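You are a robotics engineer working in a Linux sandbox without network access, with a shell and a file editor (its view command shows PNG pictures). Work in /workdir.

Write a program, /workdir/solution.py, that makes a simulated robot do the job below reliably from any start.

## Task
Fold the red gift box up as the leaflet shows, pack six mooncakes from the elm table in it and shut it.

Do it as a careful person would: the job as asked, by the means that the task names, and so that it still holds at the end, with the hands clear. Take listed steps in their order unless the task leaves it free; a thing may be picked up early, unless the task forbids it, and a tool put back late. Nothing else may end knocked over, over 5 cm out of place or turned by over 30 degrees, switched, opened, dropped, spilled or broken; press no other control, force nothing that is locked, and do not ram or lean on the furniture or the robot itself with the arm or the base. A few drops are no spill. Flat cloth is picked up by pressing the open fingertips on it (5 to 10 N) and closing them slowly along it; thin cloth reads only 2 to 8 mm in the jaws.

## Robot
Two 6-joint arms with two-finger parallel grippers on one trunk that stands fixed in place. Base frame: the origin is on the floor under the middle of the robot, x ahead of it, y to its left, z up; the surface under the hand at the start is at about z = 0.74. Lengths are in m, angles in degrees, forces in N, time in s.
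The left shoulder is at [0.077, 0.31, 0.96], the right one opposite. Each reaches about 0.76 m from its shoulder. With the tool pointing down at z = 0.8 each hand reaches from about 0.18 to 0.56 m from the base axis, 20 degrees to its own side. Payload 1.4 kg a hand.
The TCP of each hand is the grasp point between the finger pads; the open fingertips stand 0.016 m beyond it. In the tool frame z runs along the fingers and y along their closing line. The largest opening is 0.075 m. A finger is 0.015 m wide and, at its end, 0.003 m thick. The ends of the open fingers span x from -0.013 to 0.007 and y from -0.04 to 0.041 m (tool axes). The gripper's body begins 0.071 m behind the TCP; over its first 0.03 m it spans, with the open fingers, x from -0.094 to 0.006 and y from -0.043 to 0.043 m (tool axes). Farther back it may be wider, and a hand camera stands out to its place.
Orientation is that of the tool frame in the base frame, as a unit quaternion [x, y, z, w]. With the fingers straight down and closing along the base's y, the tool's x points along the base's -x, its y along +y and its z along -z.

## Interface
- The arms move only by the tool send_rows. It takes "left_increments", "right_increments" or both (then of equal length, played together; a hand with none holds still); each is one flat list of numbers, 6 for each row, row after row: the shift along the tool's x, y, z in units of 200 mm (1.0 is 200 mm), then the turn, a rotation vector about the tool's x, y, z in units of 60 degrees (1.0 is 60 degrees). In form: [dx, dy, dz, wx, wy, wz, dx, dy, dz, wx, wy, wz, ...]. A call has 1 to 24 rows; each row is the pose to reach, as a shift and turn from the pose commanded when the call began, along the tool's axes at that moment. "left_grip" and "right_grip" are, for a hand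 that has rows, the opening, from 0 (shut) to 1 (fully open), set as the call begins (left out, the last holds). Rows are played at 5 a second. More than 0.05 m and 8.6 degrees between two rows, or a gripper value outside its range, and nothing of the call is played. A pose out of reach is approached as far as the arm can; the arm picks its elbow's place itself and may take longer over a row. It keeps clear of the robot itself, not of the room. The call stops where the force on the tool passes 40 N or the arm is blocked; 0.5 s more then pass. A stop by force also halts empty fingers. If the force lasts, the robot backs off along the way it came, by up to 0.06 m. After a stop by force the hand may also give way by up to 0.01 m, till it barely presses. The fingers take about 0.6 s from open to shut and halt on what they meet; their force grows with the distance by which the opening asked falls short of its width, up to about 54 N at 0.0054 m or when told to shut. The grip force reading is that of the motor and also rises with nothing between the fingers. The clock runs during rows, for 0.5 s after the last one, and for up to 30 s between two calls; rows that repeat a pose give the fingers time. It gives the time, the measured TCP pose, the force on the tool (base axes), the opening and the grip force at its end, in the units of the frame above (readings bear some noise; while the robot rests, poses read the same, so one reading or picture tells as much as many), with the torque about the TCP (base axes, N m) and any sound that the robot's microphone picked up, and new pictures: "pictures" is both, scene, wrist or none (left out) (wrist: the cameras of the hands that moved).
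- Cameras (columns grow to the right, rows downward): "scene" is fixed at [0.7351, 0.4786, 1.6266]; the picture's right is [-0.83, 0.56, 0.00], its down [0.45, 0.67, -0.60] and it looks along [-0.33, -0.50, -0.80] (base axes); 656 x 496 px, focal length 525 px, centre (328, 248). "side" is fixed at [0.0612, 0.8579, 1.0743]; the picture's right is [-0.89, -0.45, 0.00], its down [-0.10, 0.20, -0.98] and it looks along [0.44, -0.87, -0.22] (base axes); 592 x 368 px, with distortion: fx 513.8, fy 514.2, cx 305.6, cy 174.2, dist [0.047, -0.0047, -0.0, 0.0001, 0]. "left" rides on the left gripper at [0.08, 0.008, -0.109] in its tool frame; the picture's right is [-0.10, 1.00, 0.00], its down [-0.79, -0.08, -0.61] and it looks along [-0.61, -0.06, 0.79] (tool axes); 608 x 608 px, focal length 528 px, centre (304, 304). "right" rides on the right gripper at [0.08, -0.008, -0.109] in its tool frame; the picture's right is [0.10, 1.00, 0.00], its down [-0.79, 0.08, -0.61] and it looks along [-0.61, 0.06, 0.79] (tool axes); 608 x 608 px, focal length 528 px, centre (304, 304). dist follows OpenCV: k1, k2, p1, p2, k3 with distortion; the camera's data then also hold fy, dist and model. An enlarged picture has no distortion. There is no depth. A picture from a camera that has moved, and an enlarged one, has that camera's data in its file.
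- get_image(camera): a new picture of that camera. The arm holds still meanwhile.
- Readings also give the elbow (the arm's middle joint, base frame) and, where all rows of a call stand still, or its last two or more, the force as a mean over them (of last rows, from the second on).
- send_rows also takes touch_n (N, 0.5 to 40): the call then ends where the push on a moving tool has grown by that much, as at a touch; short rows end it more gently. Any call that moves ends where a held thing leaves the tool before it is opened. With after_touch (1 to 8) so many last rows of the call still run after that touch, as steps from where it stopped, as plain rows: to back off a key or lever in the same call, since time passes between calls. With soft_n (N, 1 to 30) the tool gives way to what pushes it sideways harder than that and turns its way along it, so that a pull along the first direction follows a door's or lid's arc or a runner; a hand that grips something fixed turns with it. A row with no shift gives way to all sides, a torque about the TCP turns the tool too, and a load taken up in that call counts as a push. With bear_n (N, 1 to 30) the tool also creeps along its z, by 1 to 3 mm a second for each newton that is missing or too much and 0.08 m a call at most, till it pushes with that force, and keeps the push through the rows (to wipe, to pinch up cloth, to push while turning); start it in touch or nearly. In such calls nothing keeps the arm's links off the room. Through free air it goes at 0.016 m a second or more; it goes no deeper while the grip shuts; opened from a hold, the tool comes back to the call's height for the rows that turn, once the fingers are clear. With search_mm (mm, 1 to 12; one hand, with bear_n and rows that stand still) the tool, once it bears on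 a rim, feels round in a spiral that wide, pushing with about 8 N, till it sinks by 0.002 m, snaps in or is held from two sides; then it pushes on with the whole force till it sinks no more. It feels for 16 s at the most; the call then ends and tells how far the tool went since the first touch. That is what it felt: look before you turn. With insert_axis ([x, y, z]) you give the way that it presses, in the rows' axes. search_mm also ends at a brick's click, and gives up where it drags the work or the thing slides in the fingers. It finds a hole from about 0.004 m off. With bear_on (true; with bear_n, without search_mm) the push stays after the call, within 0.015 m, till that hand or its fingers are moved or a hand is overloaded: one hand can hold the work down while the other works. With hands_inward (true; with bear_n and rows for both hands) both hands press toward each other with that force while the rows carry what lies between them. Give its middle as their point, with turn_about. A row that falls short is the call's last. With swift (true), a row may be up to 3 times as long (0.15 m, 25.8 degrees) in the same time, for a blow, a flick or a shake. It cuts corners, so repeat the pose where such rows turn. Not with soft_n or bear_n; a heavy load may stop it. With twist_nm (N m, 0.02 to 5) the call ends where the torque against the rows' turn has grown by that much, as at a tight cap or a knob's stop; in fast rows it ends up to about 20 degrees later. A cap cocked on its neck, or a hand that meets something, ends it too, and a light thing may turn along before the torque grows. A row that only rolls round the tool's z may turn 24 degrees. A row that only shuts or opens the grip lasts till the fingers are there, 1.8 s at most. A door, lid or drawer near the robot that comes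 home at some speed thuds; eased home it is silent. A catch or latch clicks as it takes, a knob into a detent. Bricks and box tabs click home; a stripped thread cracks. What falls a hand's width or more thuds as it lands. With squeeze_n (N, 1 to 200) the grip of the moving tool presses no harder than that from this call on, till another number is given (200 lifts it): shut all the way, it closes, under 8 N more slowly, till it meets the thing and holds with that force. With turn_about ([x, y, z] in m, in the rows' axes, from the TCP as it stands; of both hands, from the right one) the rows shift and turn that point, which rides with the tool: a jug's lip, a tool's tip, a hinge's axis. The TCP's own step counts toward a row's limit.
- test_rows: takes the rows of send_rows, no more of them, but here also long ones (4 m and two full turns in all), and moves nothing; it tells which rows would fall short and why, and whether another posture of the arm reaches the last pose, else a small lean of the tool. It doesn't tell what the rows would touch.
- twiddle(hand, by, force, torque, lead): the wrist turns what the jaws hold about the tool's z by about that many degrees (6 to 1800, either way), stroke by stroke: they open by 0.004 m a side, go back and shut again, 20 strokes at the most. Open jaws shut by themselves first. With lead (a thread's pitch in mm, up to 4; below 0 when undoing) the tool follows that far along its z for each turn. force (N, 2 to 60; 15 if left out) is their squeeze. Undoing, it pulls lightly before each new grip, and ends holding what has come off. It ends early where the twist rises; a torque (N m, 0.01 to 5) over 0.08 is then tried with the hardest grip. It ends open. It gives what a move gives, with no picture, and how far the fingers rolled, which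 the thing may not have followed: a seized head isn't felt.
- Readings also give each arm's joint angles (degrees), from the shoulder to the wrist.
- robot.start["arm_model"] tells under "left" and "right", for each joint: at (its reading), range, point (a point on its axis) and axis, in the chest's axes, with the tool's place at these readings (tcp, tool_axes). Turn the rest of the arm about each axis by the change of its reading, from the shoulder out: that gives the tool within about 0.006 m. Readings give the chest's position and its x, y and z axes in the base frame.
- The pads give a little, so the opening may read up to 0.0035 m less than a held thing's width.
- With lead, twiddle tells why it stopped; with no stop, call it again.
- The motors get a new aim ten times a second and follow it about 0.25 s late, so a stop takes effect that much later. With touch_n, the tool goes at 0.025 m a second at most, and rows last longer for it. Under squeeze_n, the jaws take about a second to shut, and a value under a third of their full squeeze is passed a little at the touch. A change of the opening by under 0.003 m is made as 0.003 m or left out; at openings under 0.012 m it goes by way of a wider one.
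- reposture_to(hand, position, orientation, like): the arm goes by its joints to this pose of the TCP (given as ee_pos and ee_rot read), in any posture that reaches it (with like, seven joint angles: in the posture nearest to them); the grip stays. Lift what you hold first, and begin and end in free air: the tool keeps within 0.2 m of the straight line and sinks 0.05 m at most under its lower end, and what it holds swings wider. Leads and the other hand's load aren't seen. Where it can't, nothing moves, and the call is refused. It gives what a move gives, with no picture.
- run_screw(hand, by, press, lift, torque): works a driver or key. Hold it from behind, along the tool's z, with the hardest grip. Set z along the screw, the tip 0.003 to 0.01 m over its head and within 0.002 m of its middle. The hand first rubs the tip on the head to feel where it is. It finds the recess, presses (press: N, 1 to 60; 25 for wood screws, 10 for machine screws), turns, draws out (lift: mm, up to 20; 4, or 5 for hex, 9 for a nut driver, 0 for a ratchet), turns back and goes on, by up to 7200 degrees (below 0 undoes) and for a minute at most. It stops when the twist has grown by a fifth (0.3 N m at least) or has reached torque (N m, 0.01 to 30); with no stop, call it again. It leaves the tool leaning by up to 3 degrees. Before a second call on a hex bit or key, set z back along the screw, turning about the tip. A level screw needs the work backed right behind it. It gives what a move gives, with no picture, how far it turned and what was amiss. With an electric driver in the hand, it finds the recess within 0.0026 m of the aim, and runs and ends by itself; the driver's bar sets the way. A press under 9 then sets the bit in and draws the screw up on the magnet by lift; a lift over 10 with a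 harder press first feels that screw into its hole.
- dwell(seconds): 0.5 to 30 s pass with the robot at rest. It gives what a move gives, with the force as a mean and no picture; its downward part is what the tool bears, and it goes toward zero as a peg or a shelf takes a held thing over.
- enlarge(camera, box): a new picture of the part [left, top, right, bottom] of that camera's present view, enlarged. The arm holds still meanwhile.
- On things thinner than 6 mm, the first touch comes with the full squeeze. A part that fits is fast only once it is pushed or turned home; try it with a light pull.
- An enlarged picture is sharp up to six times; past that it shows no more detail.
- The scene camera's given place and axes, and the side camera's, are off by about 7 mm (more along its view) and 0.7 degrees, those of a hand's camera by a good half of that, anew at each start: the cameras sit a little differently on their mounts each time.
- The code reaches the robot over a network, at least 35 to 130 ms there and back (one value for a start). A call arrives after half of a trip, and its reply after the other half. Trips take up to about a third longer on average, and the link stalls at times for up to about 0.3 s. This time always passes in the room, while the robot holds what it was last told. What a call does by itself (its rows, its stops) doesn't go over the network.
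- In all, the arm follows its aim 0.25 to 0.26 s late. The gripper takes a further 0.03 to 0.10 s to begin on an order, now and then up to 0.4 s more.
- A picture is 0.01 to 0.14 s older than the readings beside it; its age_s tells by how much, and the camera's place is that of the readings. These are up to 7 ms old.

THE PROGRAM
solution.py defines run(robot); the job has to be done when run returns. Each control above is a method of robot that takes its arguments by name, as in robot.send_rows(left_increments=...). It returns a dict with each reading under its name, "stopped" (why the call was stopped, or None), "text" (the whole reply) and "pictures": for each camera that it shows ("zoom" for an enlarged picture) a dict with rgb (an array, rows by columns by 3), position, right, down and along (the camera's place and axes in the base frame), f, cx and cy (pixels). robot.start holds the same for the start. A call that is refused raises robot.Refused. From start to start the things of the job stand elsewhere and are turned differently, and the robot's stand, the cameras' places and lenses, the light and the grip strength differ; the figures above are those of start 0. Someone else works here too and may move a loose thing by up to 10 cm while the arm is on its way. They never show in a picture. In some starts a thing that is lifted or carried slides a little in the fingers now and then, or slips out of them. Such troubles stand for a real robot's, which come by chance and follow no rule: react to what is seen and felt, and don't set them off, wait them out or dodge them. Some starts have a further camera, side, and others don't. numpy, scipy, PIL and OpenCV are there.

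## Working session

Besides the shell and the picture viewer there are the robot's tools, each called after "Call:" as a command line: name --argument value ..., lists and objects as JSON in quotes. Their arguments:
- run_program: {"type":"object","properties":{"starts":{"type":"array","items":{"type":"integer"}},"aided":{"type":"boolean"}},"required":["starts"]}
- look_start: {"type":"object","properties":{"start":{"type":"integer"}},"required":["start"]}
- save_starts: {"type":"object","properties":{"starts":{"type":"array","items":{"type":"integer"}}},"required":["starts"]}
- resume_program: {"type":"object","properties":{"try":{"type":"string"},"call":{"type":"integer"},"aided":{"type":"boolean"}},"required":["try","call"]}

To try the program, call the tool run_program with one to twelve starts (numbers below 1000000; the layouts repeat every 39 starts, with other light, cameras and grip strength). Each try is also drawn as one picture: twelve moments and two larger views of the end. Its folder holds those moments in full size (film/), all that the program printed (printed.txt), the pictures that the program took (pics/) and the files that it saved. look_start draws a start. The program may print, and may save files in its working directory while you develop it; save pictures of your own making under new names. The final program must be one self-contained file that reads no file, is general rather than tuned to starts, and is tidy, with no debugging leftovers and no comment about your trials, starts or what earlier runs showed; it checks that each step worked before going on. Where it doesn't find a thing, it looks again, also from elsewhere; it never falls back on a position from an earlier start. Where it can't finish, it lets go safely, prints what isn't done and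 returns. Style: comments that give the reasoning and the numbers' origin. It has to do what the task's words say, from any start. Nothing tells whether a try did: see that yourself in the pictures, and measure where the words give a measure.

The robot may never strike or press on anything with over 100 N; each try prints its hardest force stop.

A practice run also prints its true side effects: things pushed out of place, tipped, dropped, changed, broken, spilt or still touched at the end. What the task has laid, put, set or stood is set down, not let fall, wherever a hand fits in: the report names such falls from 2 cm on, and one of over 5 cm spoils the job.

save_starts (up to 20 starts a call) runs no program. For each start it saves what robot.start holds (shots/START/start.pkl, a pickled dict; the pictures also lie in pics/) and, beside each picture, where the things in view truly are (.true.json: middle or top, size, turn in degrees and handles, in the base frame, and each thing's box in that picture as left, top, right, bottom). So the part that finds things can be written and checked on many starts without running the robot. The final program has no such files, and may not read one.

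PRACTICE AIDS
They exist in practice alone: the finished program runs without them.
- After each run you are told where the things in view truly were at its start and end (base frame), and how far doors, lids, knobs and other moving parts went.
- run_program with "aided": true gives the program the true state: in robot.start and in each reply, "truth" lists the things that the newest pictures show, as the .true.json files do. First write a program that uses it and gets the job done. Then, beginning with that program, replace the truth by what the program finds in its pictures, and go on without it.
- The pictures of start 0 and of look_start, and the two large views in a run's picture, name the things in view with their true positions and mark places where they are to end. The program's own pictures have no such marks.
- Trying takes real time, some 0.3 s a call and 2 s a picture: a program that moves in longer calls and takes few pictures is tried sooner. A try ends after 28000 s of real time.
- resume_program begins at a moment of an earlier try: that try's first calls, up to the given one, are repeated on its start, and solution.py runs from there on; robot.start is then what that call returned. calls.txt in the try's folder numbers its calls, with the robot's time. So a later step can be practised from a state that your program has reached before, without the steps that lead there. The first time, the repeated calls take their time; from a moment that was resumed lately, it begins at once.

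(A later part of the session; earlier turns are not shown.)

```bash
cd /workdir; cat src/1_math.py src/2_carton.py src/3_body.py
```

```text
"""Fold the red gift box as its leaflet shows, pack six mooncakes in it and shut it.

The cameras track a model of the carton (its pose and all its creases). The program looks, picks
the first step of the leaflet that isn't done, does it and looks again, so a step that failed or
came undone is simply done anew. Lengths are in m, angles in degrees and forces in N, unless a
name or a comment says otherwise.
"""
import collections
import contextlib
import copy
import functools
import itertools
import re

import cv2
import numpy as np
from scipy import ndimage
from scipy.spatial.distance import cdist
from scipy.spatial.transform import Rotation

X, Y, Z = np.eye(3)
NONE = np.zeros(3)
MM = 0.001
SIDES = ("left", "right")
TABLE = 0.74


class Trouble(Exception):
    """A step can't go on as planned."""


# ------------------------------------------------------------------------------------------------
# Geometry. Poses are 4 x 4 matrices; most helpers also take whole arrays of them.

def length(v):
    return np.sqrt((np.asarray(v) ** 2).sum(-1))


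def unit(v):
    return np.asarray(v, float) / np.maximum(length(v), 1e-12)[..., None]


def cross(a, b):
    a, b = np.asarray(a), np.asarray(b)
    return a[..., [1, 2, 0]] * b[..., [2, 0, 1]] - a[..., [2, 0, 1]] * b[..., [1, 2, 0]]


def pose(rotation=np.eye(3), position=NONE):
    T = np.zeros(np.broadcast_shapes(np.shape(rotation)[:-2], np.shape(position)[:-1]) + (4, 4))
    T[..., :3, :3], T[..., :3, 3], T[..., 3, 3] = rotation, position, 1
    return T


def shift(position):
    return pose(position=position)


def rotate(T, vectors):
    return (T[..., :3, :3] @ np.asarray(vectors, float)[..., None])[..., 0]


def apply(T, points):
    """Each pose moves the point that broadcasting pairs it with."""
    if T.ndim == 2:
        return np.asarray(points, float) @ T[:3, :3].T + T[:3, 3]
    return rotate(T, points) + T[..., :3, 3]


def spread(T, points):
    """Each pose moves all the points."""
    return points @ T[..., :3, :3].swapaxes(-1, -2) + T[..., None, :3, 3]


def inverse(T):
    back = T[..., :3, :3].swapaxes(-1, -2)
    return pose(back, -rotate(back, T[..., :3, 3]))


def hinge(point, axis):
    """The generator of turns about a line."""
    A = np.zeros((4, 4))
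    A[:3, :3] = cross(np.eye(3), unit(axis))
    A[:3, 3] = -A[:3, :3] @ point
    return A


def spin(A, degrees):
    """Rodrigues' formula for a generator."""
    angle = np.radians(degrees)[..., None, None]
    return np.eye(A.shape[-1]) + np.sin(angle) * A + (1 - np.cos(angle)) * (A @ A)


def turn(axis, degrees):
    return spin(cross(np.eye(3), unit(axis)), degrees)


def nudge(six):
    """A small motion: a shift and a rotation vector in radians."""
    return pose(turn(six[3:], np.degrees(length(six[3:]))), six[:3])


def rotvec(T):
    return Rotation.from_matrix(T[..., :3, :3]).as_rotvec()


def on_table(x, y, yaw):
    return pose(turn(Z, yaw), np.stack(np.broadcast_arrays(x, y, TABLE), -1))


def yaw_of(T):
    return np.degrees(np.arctan2(T[..., 1, 0], T[..., 0, 0]))


def blend(A, B, share):
    """Part of the way between two poses on the table."""
    return on_table(*(A[..., k, 3] + share * (B[..., k, 3] - A[..., k, 3]) for k in (0, 1)),
                    yaw_of(A) + share * yaw_of(inverse(A) @ B))


def heading(azimuth, tilt=90):
    """A direction by its azimuth and its tilt from straight down."""
    a, t = np.radians([azimuth, tilt])
    return np.array([np.cos(a) * np.sin(t), np.sin(a) * np.sin(t), -np.cos(t)])


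def aim(along, camera_side):
    """Tool axes with the fingers along a direction and the tool's x (the camera) toward a side."""
    z = unit(along)
    x = unit(camera_side - z * np.dot(camera_side, z))
    return np.column_stack([x, cross(z, x), z])


def angle_about(a, b, axis):
    return np.degrees(np.arctan2(cross(a, b) @ axis, (a * b).sum(-1) - (a @ axis) * (b @ axis)))


def grid(*ranges):
    return np.array(list(itertools.product(*ranges)), float)


class Chain:
    """The six joints of an arm, from robot.start["arm_model"], whose third entry never moves."""

    USED = [0, 1, 3, 4, 5, 6]

    def __init__(self, model, chest):
        self.at, self.range, point, axis = (np.array(model[key])[self.USED]
                                            for key in ("at", "range", "point", "axis"))
        self.point, self.axis = p, a = apply(chest, point), unit(rotate(chest, axis))
        self.hinges = [hinge(*line) for line in zip(p, a)]
        self.tool = chest @ pose(Rotation.from_matrix(np.transpose(model["tool_axes"])).as_matrix(), model["tcp"])
        # The last two axes meet in the wrist point, which makes the inverse a closed form.
        self.wrist = p[5] + a[5] * np.dot(p[4] - p[5], a[5])
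        self.wrist_in_tool = apply(inverse(self.tool), self.wrist)

    def forward(self, q):
        """The tool's pose, and a point on each joint's axis with its direction."""
        steps = [spin(A, q[..., j] - self.at[j]) for j, A in enumerate(self.hinges)]
        frames = np.stack(list(itertools.accumulate(steps, np.matmul)), -3)
        return frames[..., 5, :, :] @ self.tool, apply(frames, self.point), rotate(frames, self.axis)

    def joints(self, T, beyond=0.0):
        """Joint angles (elbow up) for a tool pose; NaN if it lies more than so far beyond the arm's length."""
        p, a, n = self.point, self.axis, self.axis[1]
        pan = angle_about(self.wrist - p[0], apply(T, self.wrist_in_tool) - p[0], a[0])
        T = spin(self.hinges[0], -pan) @ T
        pitch = angle_about(self.wrist - p[3], T[..., :3, 2], n)
        reach = apply(T, self.wrist_in_tool) - turn(n, pitch) @ (self.wrist - p[3]) - p[1]
        upper, fore = p[2] - p[1], p[3] - p[2]
        lu, lf, d = (length(cross(v, n)) for v in (upper, fore, reach))
        bend = np.where(d <= lu + lf + beyond, (d * d - lu * lu - lf * lf) / (2 * lu * lf), np.nan)
        elbow = np.degrees(np.arccos(np.clip(bend, -1, 0.995))) - angle_about(upper, fore, n)
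        shoulder = angle_about(upper + turn(n, elbow) @ fore, reach, n)
        R = turn(n, -pitch) @ T[..., :3, :3]
        lean = angle_about(self.tool[:3, 2], R[..., 2], a[4])
        roll = angle_about(self.tool[:3, 0], rotate(turn(a[4], -lean), R[..., 0]), a[5])
        q = np.stack([pan, shoulder, elbow * np.sign(a[2] @ n),
                      (pitch - shoulder - elbow) * np.sign(a[3] @ n), lean, roll], -1)
        middle = self.range.mean(1)
        return (self.at + q - middle + 180) % 360 - 180 + middle

    def weight_torques(self, q):
        """What each joint carries (N m), for link masses that are usual in so light an arm."""
        T, p, a = self.forward(q)
        centres = np.concatenate([(p[..., 1:4, :] + p[..., 2:5, :]) / 2,
                                  spread(T, np.array([self.wrist_in_tool, [-0.044, 0, -0.09]]))], -2)
        weights = -9.81 * np.outer([1.5, 1.0, 0.5, 0.4, 0.75], Z)
        moments = (cross(centres[..., None, :, :] - p[..., None, :], weights) * a[..., None, :]).sum(-1)
        return np.triu(moments, -1).sum(-1)


# ------------------------------------------------------------------------------------------------
# The carton. Box frame: the origin is on the table under the middle of the floor panel, y points
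# to the lid, z up; +x is the "near" side. The outlines are the die line in mm, measured on
# pictures of the flat blank. Creases lie in the card's middle plane.

CARD = 2.7 * MM
NEAR, FAR = 1, -1
CAKE_RADIUS, CAKE_HEIGHT = 24 * MM, 26 * MM
# The cakes' tops when packed: 10 mm between them, and room along the walls for the wings and the flap.
SPOTS = [np.array([x, y, CARD + CAKE_HEIGHT]) for x, y in MM * grid((-58, 0, 58), (34, -23))]


def die_line():
    """name: (parent, point on the crease, axis that folds the panel up, outline anticlockwise)."""
    def mirrored(*half):
        return list(half) + [(-x, y) for x, y in half[::-1]]

    panels = {
        "floor": (None, (0, 0), X, mirrored((96.4, -74.1), (96.4, 74.2))),
        "front": ("floor", (0, -74.1), -X, mirrored((97.9, -115.2), (97.9, -74.1))),
        "rim": ("front", (0, -115.2), -X, mirrored((94.1, -121.9), (94.1, -115.2))),
        "inner": ("rim", (0, -121.9), -X, mirrored((90.9, -162), (94.1, -121.9))),
        "back": ("floor", (0, 74.2), X, mirrored((96.4, 74.2), (96.4, 115.2))),
        "lid": ("back", (0, 115.2), X, mirrored((92.5, 115.2), (92.5, 253.1))),
        "flap": ("lid", (0, 253.1), X, mirrored((87, 253.1), (75.5, 285.6))),
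    }
    halves = {
        "side": ("floor", (96.4, 0), -Y, [(96.4, -70.7), (137.5, -70.7), (137.5, 70.7), (96.4, 70.7)]),
        "front ear": ("side", (118, -70.7), -X,
                      [(100, -70.7), (100, -124.8), (125.7, -124.8), (135.6, -104.8), (135.6, -70.7)]),
        "back ear": ("side", (118, 70.7), X,
                     [(100, 70.7), (135.6, 70.7), (135.6, 98.9), (125.6, 118.8), (100, 118.8)]),
        "wing": ("lid", (92.2, 184), -Y, [(92.2, 121.1), (96.9, 122.1), (101.9, 124.4), (110.7, 132.9),
                                          (117.9, 143.5), (125, 157.4), (125, 233.5), (92.2, 245.9)]),
    }
    for (name, (parent, (x, y), axis, outline)), s in itertools.product(halves.items(), (NEAR, FAR)):
        panels[name, s] = ((parent, s) if parent in halves else parent, (s * x, y), axis * [1, s, 1],
                           [(s * a, b) for a, b in outline[::s]])
    return {name: (parent, np.array([x * MM, y * MM, CARD / 2]), axis, np.array(outline) * MM)
            for name, (parent, (x, y), axis, outline) in panels.items()}


def lineage(name):
    """The creases between a panel and the floor, its own first."""
    return [] if name == "floor" else [name] + lineage(PANELS[name][0])


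def borders(outline):
    """The corners of an outline, each with the step to the next and that edge's outward normal."""
    steps = np.roll(outline, -1, 0) - outline
    return outline, steps, unit(steps[:, ::-1] * [1, -1])


def half_planes(outline):
    """An outline as eight half planes (normal x, normal y, offset)."""
    corners, _, normals = borders(outline)
    return np.resize(np.column_stack([normals, (normals * corners).sum(1)]), (8, 3))


PANELS = die_line()
NAMES = list(PANELS)
CREASES = NAMES[1:]
HINGES = {name: hinge(*PANELS[name][1:3]) for name in CREASES}
HALF_PLANES = np.array([half_planes(panel[3]) for panel in PANELS.values()])
CARRIES = np.array([[crease in lineage(name) for name in NAMES] for crease in CREASES])
# With its tabs in their slots, the front wall holds these creases fast.
LOCKED = {"front": 89.3, "rim": 80, "inner": 99, **{("side", s): 88.3 for s in (NEAR, FAR)},
          **{("front ear", s): 89.7 for s in (NEAR, FAR)}}


def fold(angles):
    """Each panel's motion from its place in the flat blank, for the creases' angles in their order."""
    motions = np.zeros(angles.shape[:-1] + (len(NAMES), 4, 4)) + np.eye(4)
    for k, name in enumerate(CREASES):
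        parent = motions[..., NAMES.index(PANELS[name][0]), :, :]
        motions[..., k + 1, :, :] = parent @ spin(HINGES[name], angles[..., k])
    return motions


def motion_of(name, folds):
    return functools.reduce(np.matmul, [spin(HINGES[c], folds.get(c, 0.0)) for c in lineage(name)[::-1]])


def on_panel(name, along, out, up=0.0):
    """A point of the flat blank by its place along a crease, out from it and over the card's middle."""
    _, point, axis, _ = PANELS[name]
    return point + along * axis + out * cross(Z, axis) + up * Z


def beside(local, smear=None):
    """How far points, each drawn out both ways by a smear, lie outside the outlines, in each panel's frame."""
    planes = HALF_PLANES.astype(local.dtype)
    beyond = planes[..., :2] @ local[..., :2].swapaxes(-1, -2) - planes[..., 2:]
    if smear is not None:
        beyond -= abs(planes[..., :2] @ smear[..., :2].swapaxes(-1, -2))
    return beyond.max(-2)


def panel_rims(spacing=5 * MM):
    """Points round each panel: place, outward normal, panel number, and whether the card is cut there."""
    rows = [(*(corner + share * step), *normal, number)
            for number, panel in enumerate(PANELS.values()) for corner, step, normal in zip(*borders(panel[3]))
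            for count in [int(length(step) / spacing)] for share in (np.arange(count) + 0.5) / max(count, 1)]
    rows = np.array(rows)
    at, out = (np.column_stack([rows[:, k:k + 2], 0 * rows[:, 0]]) for k in (0, 2))
    # The two tabs stand 2.9 mm proud of the inner wall's free edge.
    at[(at[:, 1] < -161 * MM) & (abs(abs(at[:, 0]) - 53 * MM) < 17 * MM), 1] -= 2.9 * MM
    cut = beside(np.tile(at + 1.5 * MM * out, (len(NAMES), 1, 1))).min(0) > 0
    return at + CARD / 2 * Z, out, rows[:, 4].astype(int), cut


RIM_AT, RIM_OUT, RIM_PANEL, RIM_CUT = panel_rims()


# ------------------------------------------------------------------------------------------------
# The robot's shape as balls (x, y, z, radius), for choosing poses that touch nothing and for
# masking the arms in pictures. The sizes are the task's, filled in from pictures of the gripper.

TIP = shift(16 * MM * Z)                          # the fingertips' middle in the tool frame
JAWS = 75 * MM
STIFFNESS = np.array([80, 80, 80, 10, 10, 10.0])  # N m per radian that a joint lags its command


def finger_balls():
    """One finger in the tip frame, its inner face at y = 0: a wedge that widens away from the camera."""
    balls = []
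    for back in (2, 7, 13, 20, 28, 37, 47, 58, 70):
        radius = np.interp(back, [0, 26, 70], [1.5, 3.8, 11])
        heel = np.interp(back, [0, 46, 61, 70], [-6, -40, -55, -88]) + radius
        count = 2 + int((6 - radius - heel) / (radius + 5))
        balls += [(x, radius, -back, radius) for x in np.linspace(6 - radius, heel, count)]
    return np.array(balls) * MM


FINGER = finger_balls()
HAND = np.vstack([FINGER, FINGER * [1, -1, 1, 1],
                  MM * grid((-80, -56, -32, -8), (-30, -10, 10, 30), [-96], [15]),  # the palm
                  MM * grid([-44], [0], (-125, -150, -180), [32]),                  # its motor
                  MM * np.array([(10, 0, -160, 12), (36, 0, -152, 12), (62, 0, -144, 12),
                                 (90, 0, -136, 22)])])                              # the camera
JAW_OF = np.repeat([1, -1, 0], [len(FINGER), len(FINGER), len(HAND) - 2 * len(FINGER)])
FINGER_END = (JAW_OF != 0) & (HAND[:, 2] > -22 * MM)
ARM_RADII = np.array([0.032] * 3 + [0.04] * 9)
# Enough of a hand's and an arm's balls for a first choice among many poses.
COARSE = np.r_[0, 12, 20, 26, 31, 35, 36, 48, 56, 62, 67, 71, 72, 75, 84, 87:len(HAND) + len(ARM_RADII)]
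BULK = np.array([0, 36, 72, 75, 84, 87, 90, 94])  # fewer still: fingertips, palm, motor and camera
RADII = np.r_[HAND[:, 3], ARM_RADII]
# The robot's own check, which halts arms that near each other, takes them for stouter than they are:
# the fingers' roots, the wrist, and the forearm toward the elbow.
GIRTH = RADII.copy()
GIRTH[:len(HAND) - 7] += 0.009 * (HAND[:-7, 2] < -0.05)
GIRTH[len(HAND) + np.r_[-5, 2:9]] = 0.06, 0.06, 0.065, 0.045, 0.055, 0.075, 0.09, 0.09


def hand_centres(T, width):
    return spread(T, HAND[:, :3] + np.multiply.outer(width, np.outer(JAW_OF / 2, Y)))


def body_centres(chain, q, width):
    """The hand, the wrist's motor, the forearm and the upper arm."""
    T, p, a = chain.forward(q)
    # The right arm's axes are the left one's mirror images, but both motors stand out away from the robot.
    p, a, wrist = np.moveaxis(p, -2, 0), np.sign(chain.point[0, 1]) * a[..., 4, :], apply(T, chain.wrist_in_tool)
    arm = ([wrist + 0.035 * a, wrist + 0.068 * a, (wrist + 0.05 * a + p[3]) / 2]
           + [p[3] + (p[2] - p[3]) * u for u in (0, 0.2, 0.4, 0.6, 0.8, 1)]
           + [p[2] + (p[1] - p[2]) * u for u in (0.25, 0.5, 0.75)])
    return np.concatenate([hand_centres(T @ TIP, width), np.stack(arm, -2)], -2)


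def between(a, b):
    """The gap between two arms, each given by the centres of its balls in any number of poses."""
    a, b = (centres[..., COARSE, :].reshape(-1, 3) for centres in (a, b))
    return (cdist(a, b) - np.resize(GIRTH[COARSE], len(a))[:, None] - np.resize(GIRTH[COARSE], len(b))).min()


def from_trunk(centres):
    """The distance from the beam and the arms' feet, as wide as the robot's own check takes them."""
    x, y, z = np.moveaxis(centres, -1, 0)
    beam = np.hypot(np.maximum(x - 0.162, 0), np.maximum(abs(z - 0.8165) - 0.0415, 0))
    feet = np.sqrt((x - 0.06) ** 2 + (abs(y) - 0.3) ** 2 + np.maximum(z - 0.96, 0) ** 2) - 0.07
    return np.minimum(beam, feet)


def from_panels(motions, centres):
    """The distance of each centre from each panel."""
    local = spread(inverse(motions), centres[..., None, :, :]).astype(np.float32)
    return np.hypot(np.maximum(beside(local), 0), np.maximum(abs(local[..., 2] - CARD / 2) - CARD / 2, 0))


def from_cakes(centres, cakes):
    """The distance of each centre from the nearest cake; cakes are given by the middles of their tops."""
    offsets = centres[..., None, :] - cakes
    return np.hypot(np.maximum(length(offsets[..., :2]) - CAKE_RADIUS, 0), np.maximum(offsets[..., 2], 0)).min(-1, initial=1)
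```

```bash
cd /workdir; sed -n 1,330p src/4_sight.py
```

```text
# ------------------------------------------------------------------------------------------------
# Pictures. Redness, log(R B / G^2), is about 0.8 on the card's faces in any light, and within 0.15
# of zero on wood, on grey things and on the card's cut edges. Warmth, log(R / B), is about 0.5 on
# wood, twice that on pastry, and about zero on the leaflet, the walls and the floor.

RED = 0.36
APEX = np.array([4.8, 2.0, 16.0]) * MM  # a shut finger's top as its camera sees it, in the tool frame
DIRECTIONS = 12


def sample(image, pixels):
    """An image's values at any array of pixels; zero outside it."""
    where = np.moveaxis(pixels, -1, 0)[::-1]
    return ndimage.map_coordinates(image, where, order=1, output=np.float32)


class View:
    """A picture with its pinhole model. Camera poses have x to the right, y down and z along."""

    def __init__(self, picture, hands, name):
        self.rgb, self.f = picture["rgb"], picture["f"]
        self.hands = [copy.copy(hand) for hand in hands.values()]
        self.hand = next((hand for hand in self.hands if hand.side == name), None)
        # Pixel centres lie at whole numbers in the array, at halves in the camera's data.
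        self.centre = np.array([picture["cx"], picture["cy"]]) - 0.5
        self.size = np.array(self.rgb.shape[1::-1])
        axes = np.column_stack([picture[key] for key in ("right", "down", "along")])
        self.given = pose(Rotation.from_matrix(axes).as_matrix(), picture["position"])
        self.mount = inverse(self.hand.read) @ self.given if self.hand else None
        r, g, b = np.log(cv2.GaussianBlur(self.rgb.astype(np.float32), (0, 0), 0.8) + 6).transpose(2, 0, 1)
        self.red, self.warm, self.bright = r + b - 2 * g, r - b, r
        self.free = np.ones(self.red.shape, np.uint8)

    def pixels(self, local):
        return self.f * local[..., :2] / np.maximum(local[..., 2:], 1e-3) + self.centre

    def project(self, camera, points):
        return self.pixels(apply(inverse(camera), points))

    def mask(self, camera, centres, radii):
        """Rule out the part of the picture that these balls cover."""
        local = apply(inverse(camera), centres)
        for (u, v), point, radius in zip(self.pixels(local), local, radii):
            if point[2] > max(radius, 0.5 * length(point)):
                cv2.circle(self.free, (int(u), int(v)), int(self.f * radius * length(point) / point[2] ** 2), 0, -1)

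    def edge_distances(self):
        """For each direction of passing from red to not red, how far away the nearest such edge is."""
        red = (self.red > RED).astype(np.uint8)
        red = cv2.morphologyEx(red, cv2.MORPH_OPEN, np.ones((2, 2), np.uint8), anchor=(0, 0))
        edge = (red > cv2.erode(red, np.ones((3, 3), np.uint8))) & (self.free > 0)
        dv, du = np.gradient(cv2.GaussianBlur(np.clip(self.red, 0, 2 * RED), (0, 0), 1.2))
        direction = np.arctan2(-dv[edge], -du[edge]) / (2 * np.pi) * DIRECTIONS
        maps = []
        for k in range(DIRECTIONS):
            others = np.ones_like(red)
            others[edge] = abs((direction - k + DIRECTIONS / 2) % DIRECTIONS - DIRECTIONS / 2) > 1
            maps.append(cv2.distanceTransform(others, cv2.DIST_L2, 3))
        return np.array(maps)

    def trace(self, points, tangents):
        """Pixels, outward normals, foreshortening and pixels a metre of edge points in the camera's frame."""
        pixels = self.pixels(points)
        scale = self.f / np.maximum(points[..., 2], 1e-3)
        way = (self.pixels(points + MM * tangents) - pixels) / (MM * scale[..., None])
        inside = (abs(pixels - self.size / 2) < self.size / 2 - 4).all(-1) & (points[..., 2] > 0.05)
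        pixels = np.where(inside[..., None], pixels, 0)
        u, v = np.moveaxis(np.rint(pixels).astype(int), -1, 0)
        return pixels, unit(way[..., ::-1] * [-1, 1]), length(way) * inside * self.free[v, u], scale

    def agreement(self, points, tangents, tolerance):
        """How well each edge point is borne out (0 to 1), and its weight."""
        pixels, normals, weight, scale = self.trace(points, tangents)
        u, v = np.moveaxis(np.rint(pixels).astype(int), -1, 0)
        k = np.rint(np.arctan2(normals[..., 1], normals[..., 0]) / (2 * np.pi) * DIRECTIONS).astype(int)
        miss = (self.edge_distances[k % DIRECTIONS, v, u] / (tolerance * scale + 1)) ** 2
        return np.maximum(1 - miss, 0), weight


def finger_apex(brightness, guess):
    """The pixel of a dark fingertip's top near a guess; None where it isn't clear."""
    u, v = np.rint(guess).astype(int)
    left, top = u - 60, v - 70
    patch = cv2.resize(brightness[top:v + 70, left:u + 60], None, fx=4, fy=4)
    dark, bright = np.percentile(patch[-80:], 8), np.percentile(patch[:80], 25)
    if bright < 1.3 * dark + 8:
        return None
    finger = cv2.morphologyEx((patch < (dark + bright) / 2).astype(np.uint8), cv2.MORPH_OPEN, np.ones((13, 13)))
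    _, labels, stats, _ = cv2.connectedComponentsWithStats(finger)
    rows, columns = np.nonzero(labels == 1 + stats[1:, cv2.CC_STAT_AREA].argmax())
    first = rows.min()
    cap = (rows >= first + 16) & (rows < first + 32)
    if first == 0 or not 24 < cap.sum() / 16 < 80:
        return None
    # The cap's area gives its top more finely than its first row does.
    height = np.count_nonzero(rows < first + 24) / (cap.sum() / 16)
    return np.array([left + (columns[cap].mean() + 0.5) / 4 - 0.5, top + (first + 24 - height) / 4 - 0.5])


def card_edges(eye, motions, pick):
    """Where an eye sees red end, for one or more shapes of the carton (its panels' motions).

    That is the rim of a face that looks at the eye, where the cut edge shows beside it or where no
    card lies behind. Gives points on the blank, in space, their tangents, and which of them show.
    """
    eyes = apply(inverse(motions), eye)
    own, out = motions[..., RIM_PANEL[pick], :, :], RIM_OUT[pick]
    sight = unit(eyes[..., RIM_PANEL[pick], :] - RIM_AT[pick])
    face = np.sign(sight[..., 2:])
    flat = RIM_AT[pick] + face * CARD / 2 * Z
    points, tangents = apply(own, flat), rotate(own, face * cross(Z, out))
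    past = points + 1.5 * MM * unit(cross(tangents, eye - points))
    rays = (spread(inverse(motions), past[..., None, :, :]) - eyes[..., None, :]).astype(np.float32)
    slopes = rays / (rays[..., 2:] + np.float32(1e-9))
    share = (CARD / 2 - eyes[..., None, 2]).astype(np.float32) / (rays[..., 2] + np.float32(1e-9))
    middles = eyes[..., None, :].astype(np.float32) + share[..., None] * rays
    hit = (beside(middles, np.clip(slopes, -4, 4) * np.float32(CARD / 2)) < 0.5 * MM) & (share > 0)
    hit &= np.arange(len(NAMES))[:, None] != RIM_PANEL[pick]
    striped = RIM_CUT[pick] & ((sight * out).sum(-1) > 0.45)
    hidden = (hit & (share < 1)).any(-2) | (abs(sight[..., 2]) < 0.1)
    return flat, points, tangents, ~hidden & (striped | ~hit.any(-2))


def hunt(score, guess, middle, span, count):
    """The best point of a range, by evenly spread tries that close in on the best finds."""
    pattern = 2 * (np.outer(np.arange(count), [0.6180340, 0.4142136, 0.7320508][:len(guess)]) % 1) - 1
    best = np.array([middle], float)
    for share, tolerance, tries in ((1, 0.012, count), (0.2, 0.006, count // 2), (0.06, 0.003, count // 3)):
        points = np.vstack([guess, best, np.resize(best, (tries, len(guess))) + share * pattern[:tries] * span])
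        best = points[np.argsort(-score(points, tolerance))[:6]]
    return best[0]


class Belief:
    """One Gaussian over the arms' errors, the cameras' mounts, the box's pose and its creases (in radians)."""

    # Creases that are sought together, and the angles that they can have.
    GROUPS = ([{("side", s): (-5, 110)} for s in (NEAR, FAR)]
              + [{(ear, s): (-35, 115)} for ear in ("front ear", "back ear") for s in (NEAR, FAR)]
              + [{"front": (-5, 95), "rim": (-5, 100), "inner": (-10, 115)}, {"back": (-5, 95), "lid": (-15, 100)}]
              + [{("wing", s): (-20, 115)} for s in (NEAR, FAR)] + [{"flap": (-20, 115)}])
    TOUCHED, LEFT_ALONE = 6, 2.5

    def __init__(self):
        # The task gives the cameras' errors; a joint's zero, sag and play add up to its 2 to 6 degrees.
        spreads = {"scene": [0.008, 0.008, 0.015, 0.012, 0.012, 0.012],
                   "box": [0.1, 0.1, 0.0003, 0.002, 0.002, 0.5], "folds": [0.004] * len(CREASES)}
        for side in SIDES:
            spreads[side, "zero"] = np.radians([1.0, 0.7, 0.7, 2.5, 2.5, 3.5])
            spreads[side, "sag"] = np.radians([0, 0.04, 0.05, 0.15, 0.15, 0])
            spreads[side, "play"] = np.radians([0.15, 0.2, 0.15, 0.2, 0.25, 0.25])
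            spreads[side, "base"] = [0.005, 0.005, 0.002, 0.004, 0.006, 0]
            spreads[side, "mount"] = [0.004, 0.004, 0.008, 0.007, 0.007, 0.007]
        ends = np.cumsum([len(v) for v in spreads.values()])
        self.part = {key: np.arange(end - len(v), end) for (key, v), end in zip(spreads.items(), ends)}
        self.spread = np.concatenate(list(spreads.values())) + 1e-7
        self.x, self.P = np.zeros(ends[-1]), np.diag(self.spread ** 2)
        self["box"] = [0.45, 0, TABLE, 0, 0, np.pi]
        for side in SIDES:
            self[side, "sag"] = np.radians([0, 0.04, 0.05, 0.12, 0.1, 0])
        # By how many degrees each crease may have changed since the last look; 0 if it is flat or locked.
        self.doubt = dict.fromkeys(CREASES, 0)
        self.locked = False

    def __getitem__(self, key):
        return self.x[self.part[key]]

    def __setitem__(self, key, value):
        self.x[self.part[key]] = value

    def renew(self, key, value):
        """Forget all about these unknowns but that they are near a value."""
        index = self.part[key]
        self.x[index] = value
        self.P[index, :] = self.P[:, index] = 0
        self.P[index, index] = self.spread[index] ** 2

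    def loosen(self, way, share=0.0):
        """The box may have moved by so much, and its creases by such a share of their doubt."""
        index = np.r_[self.part["box"][[0, 1, 5]], self.part["folds"]]
        self.P[index, index] += np.square(np.r_[way, way, way / 0.15, share * np.radians(list(self.doubt.values()))])

    @property
    def box(self):
        x, y, z, pitch, roll, yaw = self["box"]
        return nudge(np.array([x, y, z, pitch, roll, 0])) @ pose(turn(Z, np.degrees(yaw)))

    @box.setter
    def box(self, B):
        self["box"] = [*B[:2, 3], TABLE, 0, 0, np.radians(yaw_of(B))]

    @property
    def folds(self):
        return dict(zip(CREASES, np.degrees(self["folds"]).tolist()))

    def expect(self, folds):
        self["folds"] = np.radians(list({**self.folds, **folds}.values()))
        self.suspect(folds)

    def suspect(self, creases):
        self.doubt.update(dict.fromkeys(creases, self.TOUCHED))

    def lock(self):
        self.expect(LOCKED)
        self.locked, index = True, self.part["folds"][[CREASES.index(name) for name in LOCKED]]
        self.P[index, :] = self.P[:, index] = 0
        self.P[index, index] = self.spread[index] ** 2
        self.doubt.update(dict.fromkeys(LOCKED, 0))

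    def motions(self):
        return self.box @ fold(np.degrees(self["folds"]))

    def joint_errors(self, hand, q):
        """True minus read joint angles."""
        side = hand.side
        return np.degrees(self[side, "zero"] + self[side, "play"] + self[side, "sag"] * hand.chain.weight_torques(q))

    def camera(self, view):
        """A picture's true camera pose, and as twists (v, w) how each unknown moves it."""
        twists = np.zeros((len(self.x), 6))
        if view.hand:
            side, chain, q = view.hand.side, view.hand.chain, view.hand.q
            key = side, "mount"
            T, p, a = chain.forward(q + self.joint_errors(view.hand, q))
            T = nudge(self[side, "base"]) @ T @ view.mount @ nudge(self[key])
            twists[self.part[side, "base"]] = np.eye(6)
            for name, gain in (("zero", 1), ("play", 1), ("sag", chain.weight_torques(q)[:, None])):
                twists[self.part[side, name]] = gain * np.hstack([cross(p, a), a])
        else:
            key, T = "scene", view.given @ nudge(self["scene"])
        axes = T[:3, :3].T
        twists[self.part[key]] = np.block([[axes, 0 * axes], [cross(T[:3, 3], axes), axes]])
        return T, twists

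    def admit(self, view):
        """Mask the arms out of a new picture. A hand's camera has moved, so its play is new."""
        if view.hand:
            self.renew((view.hand.side, "play"), 0)
        camera = self.camera(view)[0]
        for hand in view.hands:
            centres = body_centres(hand.chain, hand.q + self.joint_errors(hand, hand.q), hand.width)
            centres = apply(nudge(self[hand.side, "base"]), centres)
            if hand is view.hand:
                count = 2 * len(FINGER)
                view.mask(camera, centres[:count], RADII[:count] + 4 * MM)
                view.free[int(view.project(view.mount, [0.012, 0, -0.045])[1]):] = 0  # the palm
            else:
                view.mask(camera, centres, RADII + 14 * MM)
        return view

    def solve(self, measure, prior, rounds):
        """Gauss-Newton from the present mean; measure() gives weighted residuals and slopes."""
        scale = np.outer(self.spread, self.spread)
        information = np.linalg.inv(self.P / scale)
        for _ in range(rounds):
            r, J = measure()
            J = J * self.spread
            H = information + J.T @ J
            self.x = self.x - self.spread * np.linalg.solve(H, J.T @ r + information @ ((self.x - prior) / self.spread))
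        return np.linalg.inv(H) * scale

    def see_fingertips(self, views):
        """Tie a hand's camera to its open fingers, which stand out in the mean of several pictures."""
        view, brightness = views[0], np.mean([np.exp(view.bright) for view in views], 0)
        key = view.hand.side, "mount"
        tips = np.array([APEX * [1, s, 1] + s * view.hand.width / 2 * Y for s in (1, -1)])
        found = [finger_apex(brightness, p) for p in view.project(view.mount, tips)]
        if found[0] is None or found[1] is None:
            return False

        def residuals(six):
            return (view.project(view.mount @ nudge(six), tips) - found).ravel() / 0.6

        def measure():
            r, J = residuals(self[key]), np.zeros((4, len(self.x)))
            J[:, self.part[key]] = np.transpose([residuals(self[key] + 1e-6 * e) - r for e in np.eye(6)]) / 1e-6
            return r, J

        prior = self.x.copy()
        P = self.solve(measure, prior, 3)
        fits = abs(residuals(self[key])).max() < 2.5
        self.x, self.P = (self.x, P) if fits else (prior, self.P)
        return fits

    def slopes(self, view, flat, panels, normals):
        """Pixels of points of the blank, and how each unknown moves them along image normals."""
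        camera, twists = self.camera(view)
        motions = self.motions()
        points = apply(motions[panels], flat)
        local = apply(inverse(camera), points)
        pull = np.hstack([normals, -(normals * local[:, :2]).sum(1, keepdims=True) / local[:, 2:]])
        pull = (pull * view.f / local[:, 2:]) @ camera[:3, :3].T
        wrench = np.hstack([pull, cross(points, pull)])
        J = -wrench @ twists.T
        J[:, self.part["box"]] = np.hstack([pull, cross(points - self.box[:3, 3], pull)])
        axes = rotate(motions[1:], [PANELS[name][2] for name in CREASES])
        pivots = apply(motions[1:], [PANELS[name][1] for name in CREASES])
        J[:, self.part["folds"]] = wrench @ np.hstack([cross(pivots, axes), axes]).T * CARRIES[:, panels].T
        return view.pixels(local), J

    def refine(self, views, reaches=(0.005, 0.003, 0.002), first=None):
        """Fit all unknowns to the edges nearest to the expected ones (as if the box stood at `first`)."""
        prior = self.x.copy()
        for reach in reaches:
            motions = self.motions() if first is None else first @ inverse(self.box) @ self.motions()
            first, matches = None, []
            for view in views:
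                camera = self.camera(view)[0]
                flat, points, tangents, shown = card_edges(camera[:3, 3], motions, slice(None))
                pixels, normals, weight, scale = view.trace(apply(inverse(camera), points), tangents @ camera[:3, :3])
                use = np.flatnonzero(shown & (weight > 0.3))
                steps = np.outer(reach * scale[use] + 1, np.linspace(-1, 1, 25))
                line = pixels[use, None] + steps[..., None] * normals[use, None]
                over, free = sample(view.red, line) - RED, sample(view.free, line) > 0.99
                a, b = over[:, :-1], over[:, 1:]
                offsets = steps[:, :-1] + np.diff(steps) * a / np.maximum(a - b, 1e-6)
                offsets = np.where((a > 0) & (b <= 0) & free[:, :-1] & free[:, 1:], offsets, np.inf)
                offset = offsets[np.arange(len(use)), abs(offsets).argmin(1)]
                use, offset = use[np.isfinite(offset)], offset[np.isfinite(offset)]
                matches.append((view, flat[use], RIM_PANEL[use], normals[use],
                                pixels[use] + offset[:, None] * normals[use], scale[use]))

            def measure():
                rows = []
                for view, flat, panels, normals, found, scale in matches:
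                    pixels, J = self.slopes(view, flat, panels, normals)
                    r = ((pixels - found) * normals).sum(1)
```

```bash
cd /workdir; sed -n 331,620p src/4_sight.py
```

```text
                    # Neighbouring points err alike, so each counts for little; far-off ones for less.
                    noise = (1 + 0.4 * reach * scale) * np.sqrt(1 + (r / (0.3 + 0.3 * reach * scale)) ** 2)
                    rows.append(np.column_stack([r, J]) / noise[:, None])
                rows = np.vstack(rows)
                return rows[:, 0], rows[:, 1:]

            P = self.solve(measure, prior, 3)
        self.P = P

    def support(self, views, tolerance=0.003):
        """For each panel, the number of its edge points that are seen and that should be."""
        seen, due = np.zeros((2, len(NAMES)))
        for view in views:
            camera = self.camera(view)[0]
            _, points, tangents, shown = card_edges(camera[:3, 3], self.motions(), slice(None))
            value, weight = view.agreement(apply(inverse(camera), points), tangents @ camera[:3, :3], tolerance)
            seen += np.bincount(RIM_PANEL, shown * weight * value, len(NAMES))
            due += np.bincount(RIM_PANEL, shown * weight, len(NAMES))
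        return seen, due

    def seek_box(self, views, way, angle, count):
        """The best pose for the box as it is folded, up to so far from the expected one."""
        sets = []
        for view in views:
            camera = self.camera(view)[0]
            _, points, tangents, shown = card_edges(camera[:3, 3], self.motions(), slice(None, None, 2))
            sets.append((view, inverse(camera), apply(inverse(self.box), points[shown]), tangents[shown] @ self.box[:3, :3]))
        guess = np.array([*self.box[:2, 3], yaw_of(self.box)])

        def score(tries, tolerance):
            total = -0.02 * length((tries - guess) / [0.001, 0.001, 0.4]) * (way < 0.05)
            for (view, back, points, tangents), part in itertools.product(sets, range(0, len(tries), 1000)):
                T = back @ on_table(*tries[part:part + 1000].T)
                value, weight = view.agreement(spread(T, points), tangents @ T[:, :3, :3].swapaxes(1, 2),
                                               tolerance * np.clip(way / 0.06, 0.7, 1.7))
                total[part:part + 1000] += ((value - 0.25) * weight).sum(1)
            return total

        return on_table(*hunt(score, guess, guess, [way, way, angle], count))

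    def discover(self, views):
        """Find the flat blank, in whichever picture shows it best and however it is turned."""
        finds = []
        for view, yaw in itertools.product(views, (180, 240, 120, 0, 60, 300)):
            self.box = on_table(0.45, 0.0, yaw)
            self.box = self.seek_box([view], 0.2, 32, 3000)
            seen, due = (n.sum() for n in self.support([view], 0.006))
            finds.append((seen / (due + 40), self.box))
            if finds[-1][0] > 0.7:
                break
        share, self.box = max(finds, key=lambda find: find[0])
        return share

    def seek_folds(self, views, group, trust):
        """The best angles for a group of creases.

        Seen from few places, a standing panel can have the outline of a flat one. So it takes some
        edge points' evidence to leave the expected angles, the more if nothing has touched them.
        """
        which = [CREASES.index(name) for name in group]
        pick = np.flatnonzero(CARRIES[which].any(0)[RIM_PANEL])[::2 if len(which) > 1 else 1]
        angles, cameras = np.degrees(self["folds"]), [self.camera(view)[0] for view in views]
        price = trust if max(map(self.doubt.get, group)) == self.TOUCHED else 20

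        def score(tries, tolerance):
            shapes = np.tile(angles, (len(tries), 1))
            shapes[:, which] = tries
            motions, total = self.box @ fold(shapes), -price * np.minimum(length(tries - angles[which]) / 30, 1)
            for view, camera in zip(views, cameras):
                _, points, tangents, shown = card_edges(camera[:3, 3], motions, pick)
                value, weight = view.agreement(apply(inverse(camera), points), tangents @ camera[:3, :3],
                                               tolerance * (0.5 if len(which) == 1 else 1))
                total += ((value - 0.4) * weight * shown).sum(1)
            return total

        limits = np.array(list(group.values()))
        best = hunt(score, angles[which], limits.mean(1), np.ptp(limits, axis=1) / 2, (40, 300, 700)[len(which) - 1])
        self.x[self.part["folds"][which]] = np.radians(best)

    def follow(self, views, trust):
        """Find the box and its creases again; gives the share of its edges that the pictures bear out."""
        best = None
        expected = self.x.copy(), self.P.copy()
        for way, angle, count in ((0.02, 8, 600), (0.13, 40, 8000)):
            self.x, self.P = (a.copy() for a in expected)
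            self.box = self.seek_box(views, way, angle, count)
            for _ in range(2):
                for group in self.GROUPS:
                    seen, due = (n[[NAMES.index(name) for name in group]] for n in self.support(views))
                    if any(map(self.doubt.get, group)) and (np.any(seen < 0.75 * due - 1) or due.sum() < 8):
                        self.seek_folds(views, group, trust)
                before = self.x.copy()
                self.P = expected[1].copy()
                self.loosen(0.02, 1)
                self.refine(views)
                if abs(self.x - before)[self.part["box"][:2]].max() < 0.002:
                    break
            seen, due = self.support(views)
            share = seen.sum() / (due.sum() + 10)
            if best is None or share > best[0]:
                best = share, self.x, self.P
            if share > 0.55:
                break
        share, self.x, self.P = best
        self.doubt = {name: min(doubt, self.LEFT_ALONE) for name, doubt in self.doubt.items()}
        return share

    def adjust(self, view, way):
        """Learn from one picture whose camera may be off by so much; gives edge points seen and due."""
        before = self.x.copy(), self.P.copy()
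        self.refine([view], (0.008, 0.004, 0.003, 0.002), self.seek_box([view], way, way * 200, int(way * 50000)))
        seen, due = (n.sum() for n in self.support([view]))
        if seen < 0.5 * due:
            self.x, self.P = before
        return seen, due


# ------------------------------------------------------------------------------------------------
# The table from above: pictures are laid onto a level grid of cells.

CELL = 2 * MM
COOLEST = -0.33  # of wood, against its usual warmth; grey things are at about -0.55
CELLS = np.stack(np.meshgrid(np.arange(0.1, 0.8, CELL), np.arange(-0.64, 0.52, CELL), indexing="ij"), -1)


def from_above(belief, view, height):
    """For each cell at a height: whether the picture shows it, its warmth over the wood's, and its redness."""
    pixels = view.project(belief.camera(view)[0], np.dstack([CELLS, np.full(CELLS.shape[:2], height)]))
    pixels = np.clip(pixels, -9, 9999).astype(np.float32)
    free, warm, red = (cv2.remap(image, pixels, None, cv2.INTER_LINEAR) for image in (view.free, view.warm, view.red))
    wood = view.warm[(view.red < 0.05) & (view.warm > 0.25) & (view.free > 0)]
    return free > 0, warm - (np.median(wood) if len(wood) > 500 else 0.55), red


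def disc_mean(image, radius):
    reach = np.arange(-int(radius / CELL), int(radius / CELL) + 1) * CELL
    disc = (np.hypot(*np.meshgrid(reach, reach)) <= radius).astype(np.float32)
    return cv2.filter2D(image.astype(np.float32), -1, disc / disc.sum())


def over_wood(free, warm, red):
    """Warmth over that of the wood close by: the window's light makes parts of the table cooler."""
    wood = free & (red < RED / 2) & (warm > COOLEST)
    for _ in range(3):
        total, count = (cv2.GaussianBlur(np.float32(values * wood), (0, 0), 25 * MM / CELL) for values in (warm, 1))
        level = total / (count + 0.02)
        wood &= warm < level + 0.12
    return warm - level


def find_cakes(belief, view):
    """Cakes, and the cells where there is bare wood or card.

    A cake is warmer than the wood, and its warmth varies with its pattern. Seen aslant it is an
    oblong, but only the cells of its round base look like pastry both low down and high up. In the
    tray's shade warmth tells little, but there all that isn't red is cake.
    """
    (free, warm, red), (free_low, warm_low, red_low) = (from_above(belief, view, TABLE + h * CAKE_HEIGHT) for h in (0.85, 0.2))
    warm, warm_low, free = over_wood(free, warm, red), over_wood(free_low, warm_low, red_low), free & free_low
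    tray = in_tray((CELLS - belief.box[:2, 3]) @ belief.box[:2, :2])
    plain = free & (np.maximum(red, red_low) < RED)
    pastry = plain & (np.minimum(warm, warm_low) > 0.1)
    # A sheen can make a cake's top as cool as the wood, so holes are closed.
    pastry = plain & (tray | (disc_mean(disc_mean(pastry, 10 * MM) > 0.01, 10 * MM) > 0.99))
    inner, outer = disc_mean(pastry, 20 * MM), disc_mean(pastry, 40 * MM)
    mottled = disc_mean(abs(warm - cv2.GaussianBlur(warm, (0, 0), 3)) * pastry, 20 * MM)
    likeness = cv2.GaussianBlur(inner - 0.5 * outer, (0, 0), 1)
    peaks = ((likeness == ndimage.maximum_filter(likeness, 17)) & (inner > 0.72) & (inner - outer > 0.3)
             & (mottled > 0.045) & (disc_mean(free, 28 * MM) > 0.95))
    cakes, points = [], CELLS[pastry]
    for cake in CELLS[peaks]:
        for _ in range(3):
            cake = points[length(points - cake) < 28 * MM].mean(0)
        if all(length(cake - other) > 35 * MM for other in cakes):
            cakes.append(cake)
    bare = disc_mean(free & (~tray & (abs(warm) < 0.17) & (red < RED / 2) | (red > RED)), 16 * MM) > 0.85
    return [np.append(cake, TABLE + CAKE_HEIGHT) for cake in cakes], bare


def cell_of(point):
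    return tuple(np.clip(np.rint((point[:2] - CELLS[0, 0]) / CELL).astype(int), 0, np.array(CELLS.shape[:2]) - 1))


def in_tray(points):
    return (abs(points[..., 0]) < 95 * MM) & (abs(points[..., 1]) < 72 * MM)


class Room:
    """The table's near edge, its right end (a wall stands there), the leaflet, and the cakes.

    Loose cakes are kept in the base frame and packed ones in the box frame, by the middles of their tops.
    """

    NARROWEST = -0.43  # the right arm's foot needs so much room, so the wall is no nearer

    def __init__(self):
        self.edge, self.end, self.leaflet = 0.15, self.NARROWEST, np.array([[1.0, 0, TABLE]])
        self.loose, self.packed, self.vacated = [], [], []

    def all_cakes(self, box):
        return np.reshape(self.loose + [apply(box, cake) for cake in self.packed], (-1, 3))

    @contextlib.contextmanager
    def without(self, cakes):
        """For planning what follows once some cakes have been taken away."""
        kept, self.loose = self.loose, [cake for cake in self.loose if all(length(cake - it) > 0.02 for it in cakes)]
        try:
            yield
        finally:
            self.loose = kept

    def margin(self, centres):
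        """For each pose of an arm, its margin from the wall with its sill and from the leaflet."""
        centres, radii = centres[:, COARSE], RADII[COARSE]
        wall = centres[..., 1] - self.end - 0.02 * (centres[..., 2] > 0.9)
        leaflet = cdist(centres.reshape(-1, 3), self.leaflet).min(1).reshape(wall.shape) - 0.005
        return (np.minimum(wall, leaflet) - radii).min(1) / 0.02

    def survey(self, belief, views):
        """Nothing makes a cell look like the table but the table, so one picture's word is enough."""
        seen = table = np.zeros(CELLS.shape[:2], bool)
        for view in views:
            free, warm, _ = from_above(belief, view, TABLE)
            seen, table = seen | free, table | (free & (warm > -0.25))
        (x, y), (box_x, box_y) = np.moveaxis(CELLS, -1, 0), belief.box[:2, 3]

        def border(values, where, start):
            """Coming from a start on the table, the last value at which the table shows."""
            lines = np.unique(values[where & (values <= start)])[::-2]
            shown = np.array([table[line].sum() > 0.5 * seen[line].sum() > 5
                              for line in (where & (values == value) for value in lines)])
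            return lines[ndimage.binary_opening(shown, np.ones(6))].min(initial=start)

        self.edge = border(x, abs(y - box_y) < 0.25, box_x)
        self.end = min(border(y, abs(x - self.edge - 0.15) < 0.12, box_y), self.NARROWEST)
        standing = disc_mean(seen & ~table & (x > self.edge + 0.25) & (y > self.end + 0.04), 14 * MM) > 0.9
        standing = disc_mean(standing, 12 * MM) > 0.001
        # The leaflet leans back from its foot, and rises by less than 1.5 in 1.
        depth = np.cumsum(standing, 0) * CELL
        face = np.dstack([CELLS, TABLE + 1.5 * depth])[::5, ::7][(standing & (depth < 0.13))[::5, ::7]]
        self.leaflet = face if len(face) else self.leaflet

    @property
    def missing(self):
        return len(self.loose) + len(self.packed) < len(SPOTS)

    def free_spots(self):
        return [spot for spot in SPOTS if all(length(spot - cake) > 0.02 for cake in self.packed)]

    def notice(self, belief, view):
        """Cakes in a picture replace those known near them, unless seen from afar at a low angle.

        A known cake is gone where its place is in plain sight and bare. What seems to lie behind
        a panel is the print on it.
        """
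        (found, bare), eye, box = find_cakes(belief, view), belief.camera(view)[0][:3, 3], belief.box

        def from_sight(cake):
            return from_panels(belief.motions(), cake + np.outer(np.arange(0, 0.25, 0.006), unit(eye - cake))).min()

        def gone(cake):
            return bare[cell_of(cake)] and from_sight(cake) > 0.016

        def steep(cake):
            return unit(eye - cake)[2] > 0.55

        def fits(cake):
            if in_tray(apply(inverse(box), cake)):
                return steep(cake)
            return from_panels(belief.motions(), cake - np.outer([0, 0.012], Z)).min() > 0.7 * CAKE_RADIUS

        found = [cake for cake in found if cake[0] > self.edge + 0.015 and self.end < cake[1] < 0.42
                 and from_sight(cake) > 0.002 and fits(cake)]
        self.packed = [cake for cake in self.packed if not gone(apply(box, cake))]
        known, self.loose = [cake for cake in self.loose if not gone(cake)], []
        for cake in [cake for cake in found if steep(cake) or length(eye - cake) < 0.27] + known + found:
            if length(self.all_cakes(box) - cake).min(initial=1) > 44 * MM:
                spots = [spot for spot in self.free_spots() if length(apply(box, spot) - cake) < 12 * MM]
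                if spots and belief.locked:
                    self.packed += spots
                else:
                    self.loose.append(cake)
        # There are only six. The shade under the lid can pass for another, and no picture would refute that one.
        if len(self.loose) + len(self.packed) > len(SPOTS):
            self.loose = [cake for cake in self.loose if self.free_spots() and (
                in_tray(apply(inverse(box), cake)) or from_panels(belief.motions(), cake[None]).min() > CAKE_RADIUS)]
```

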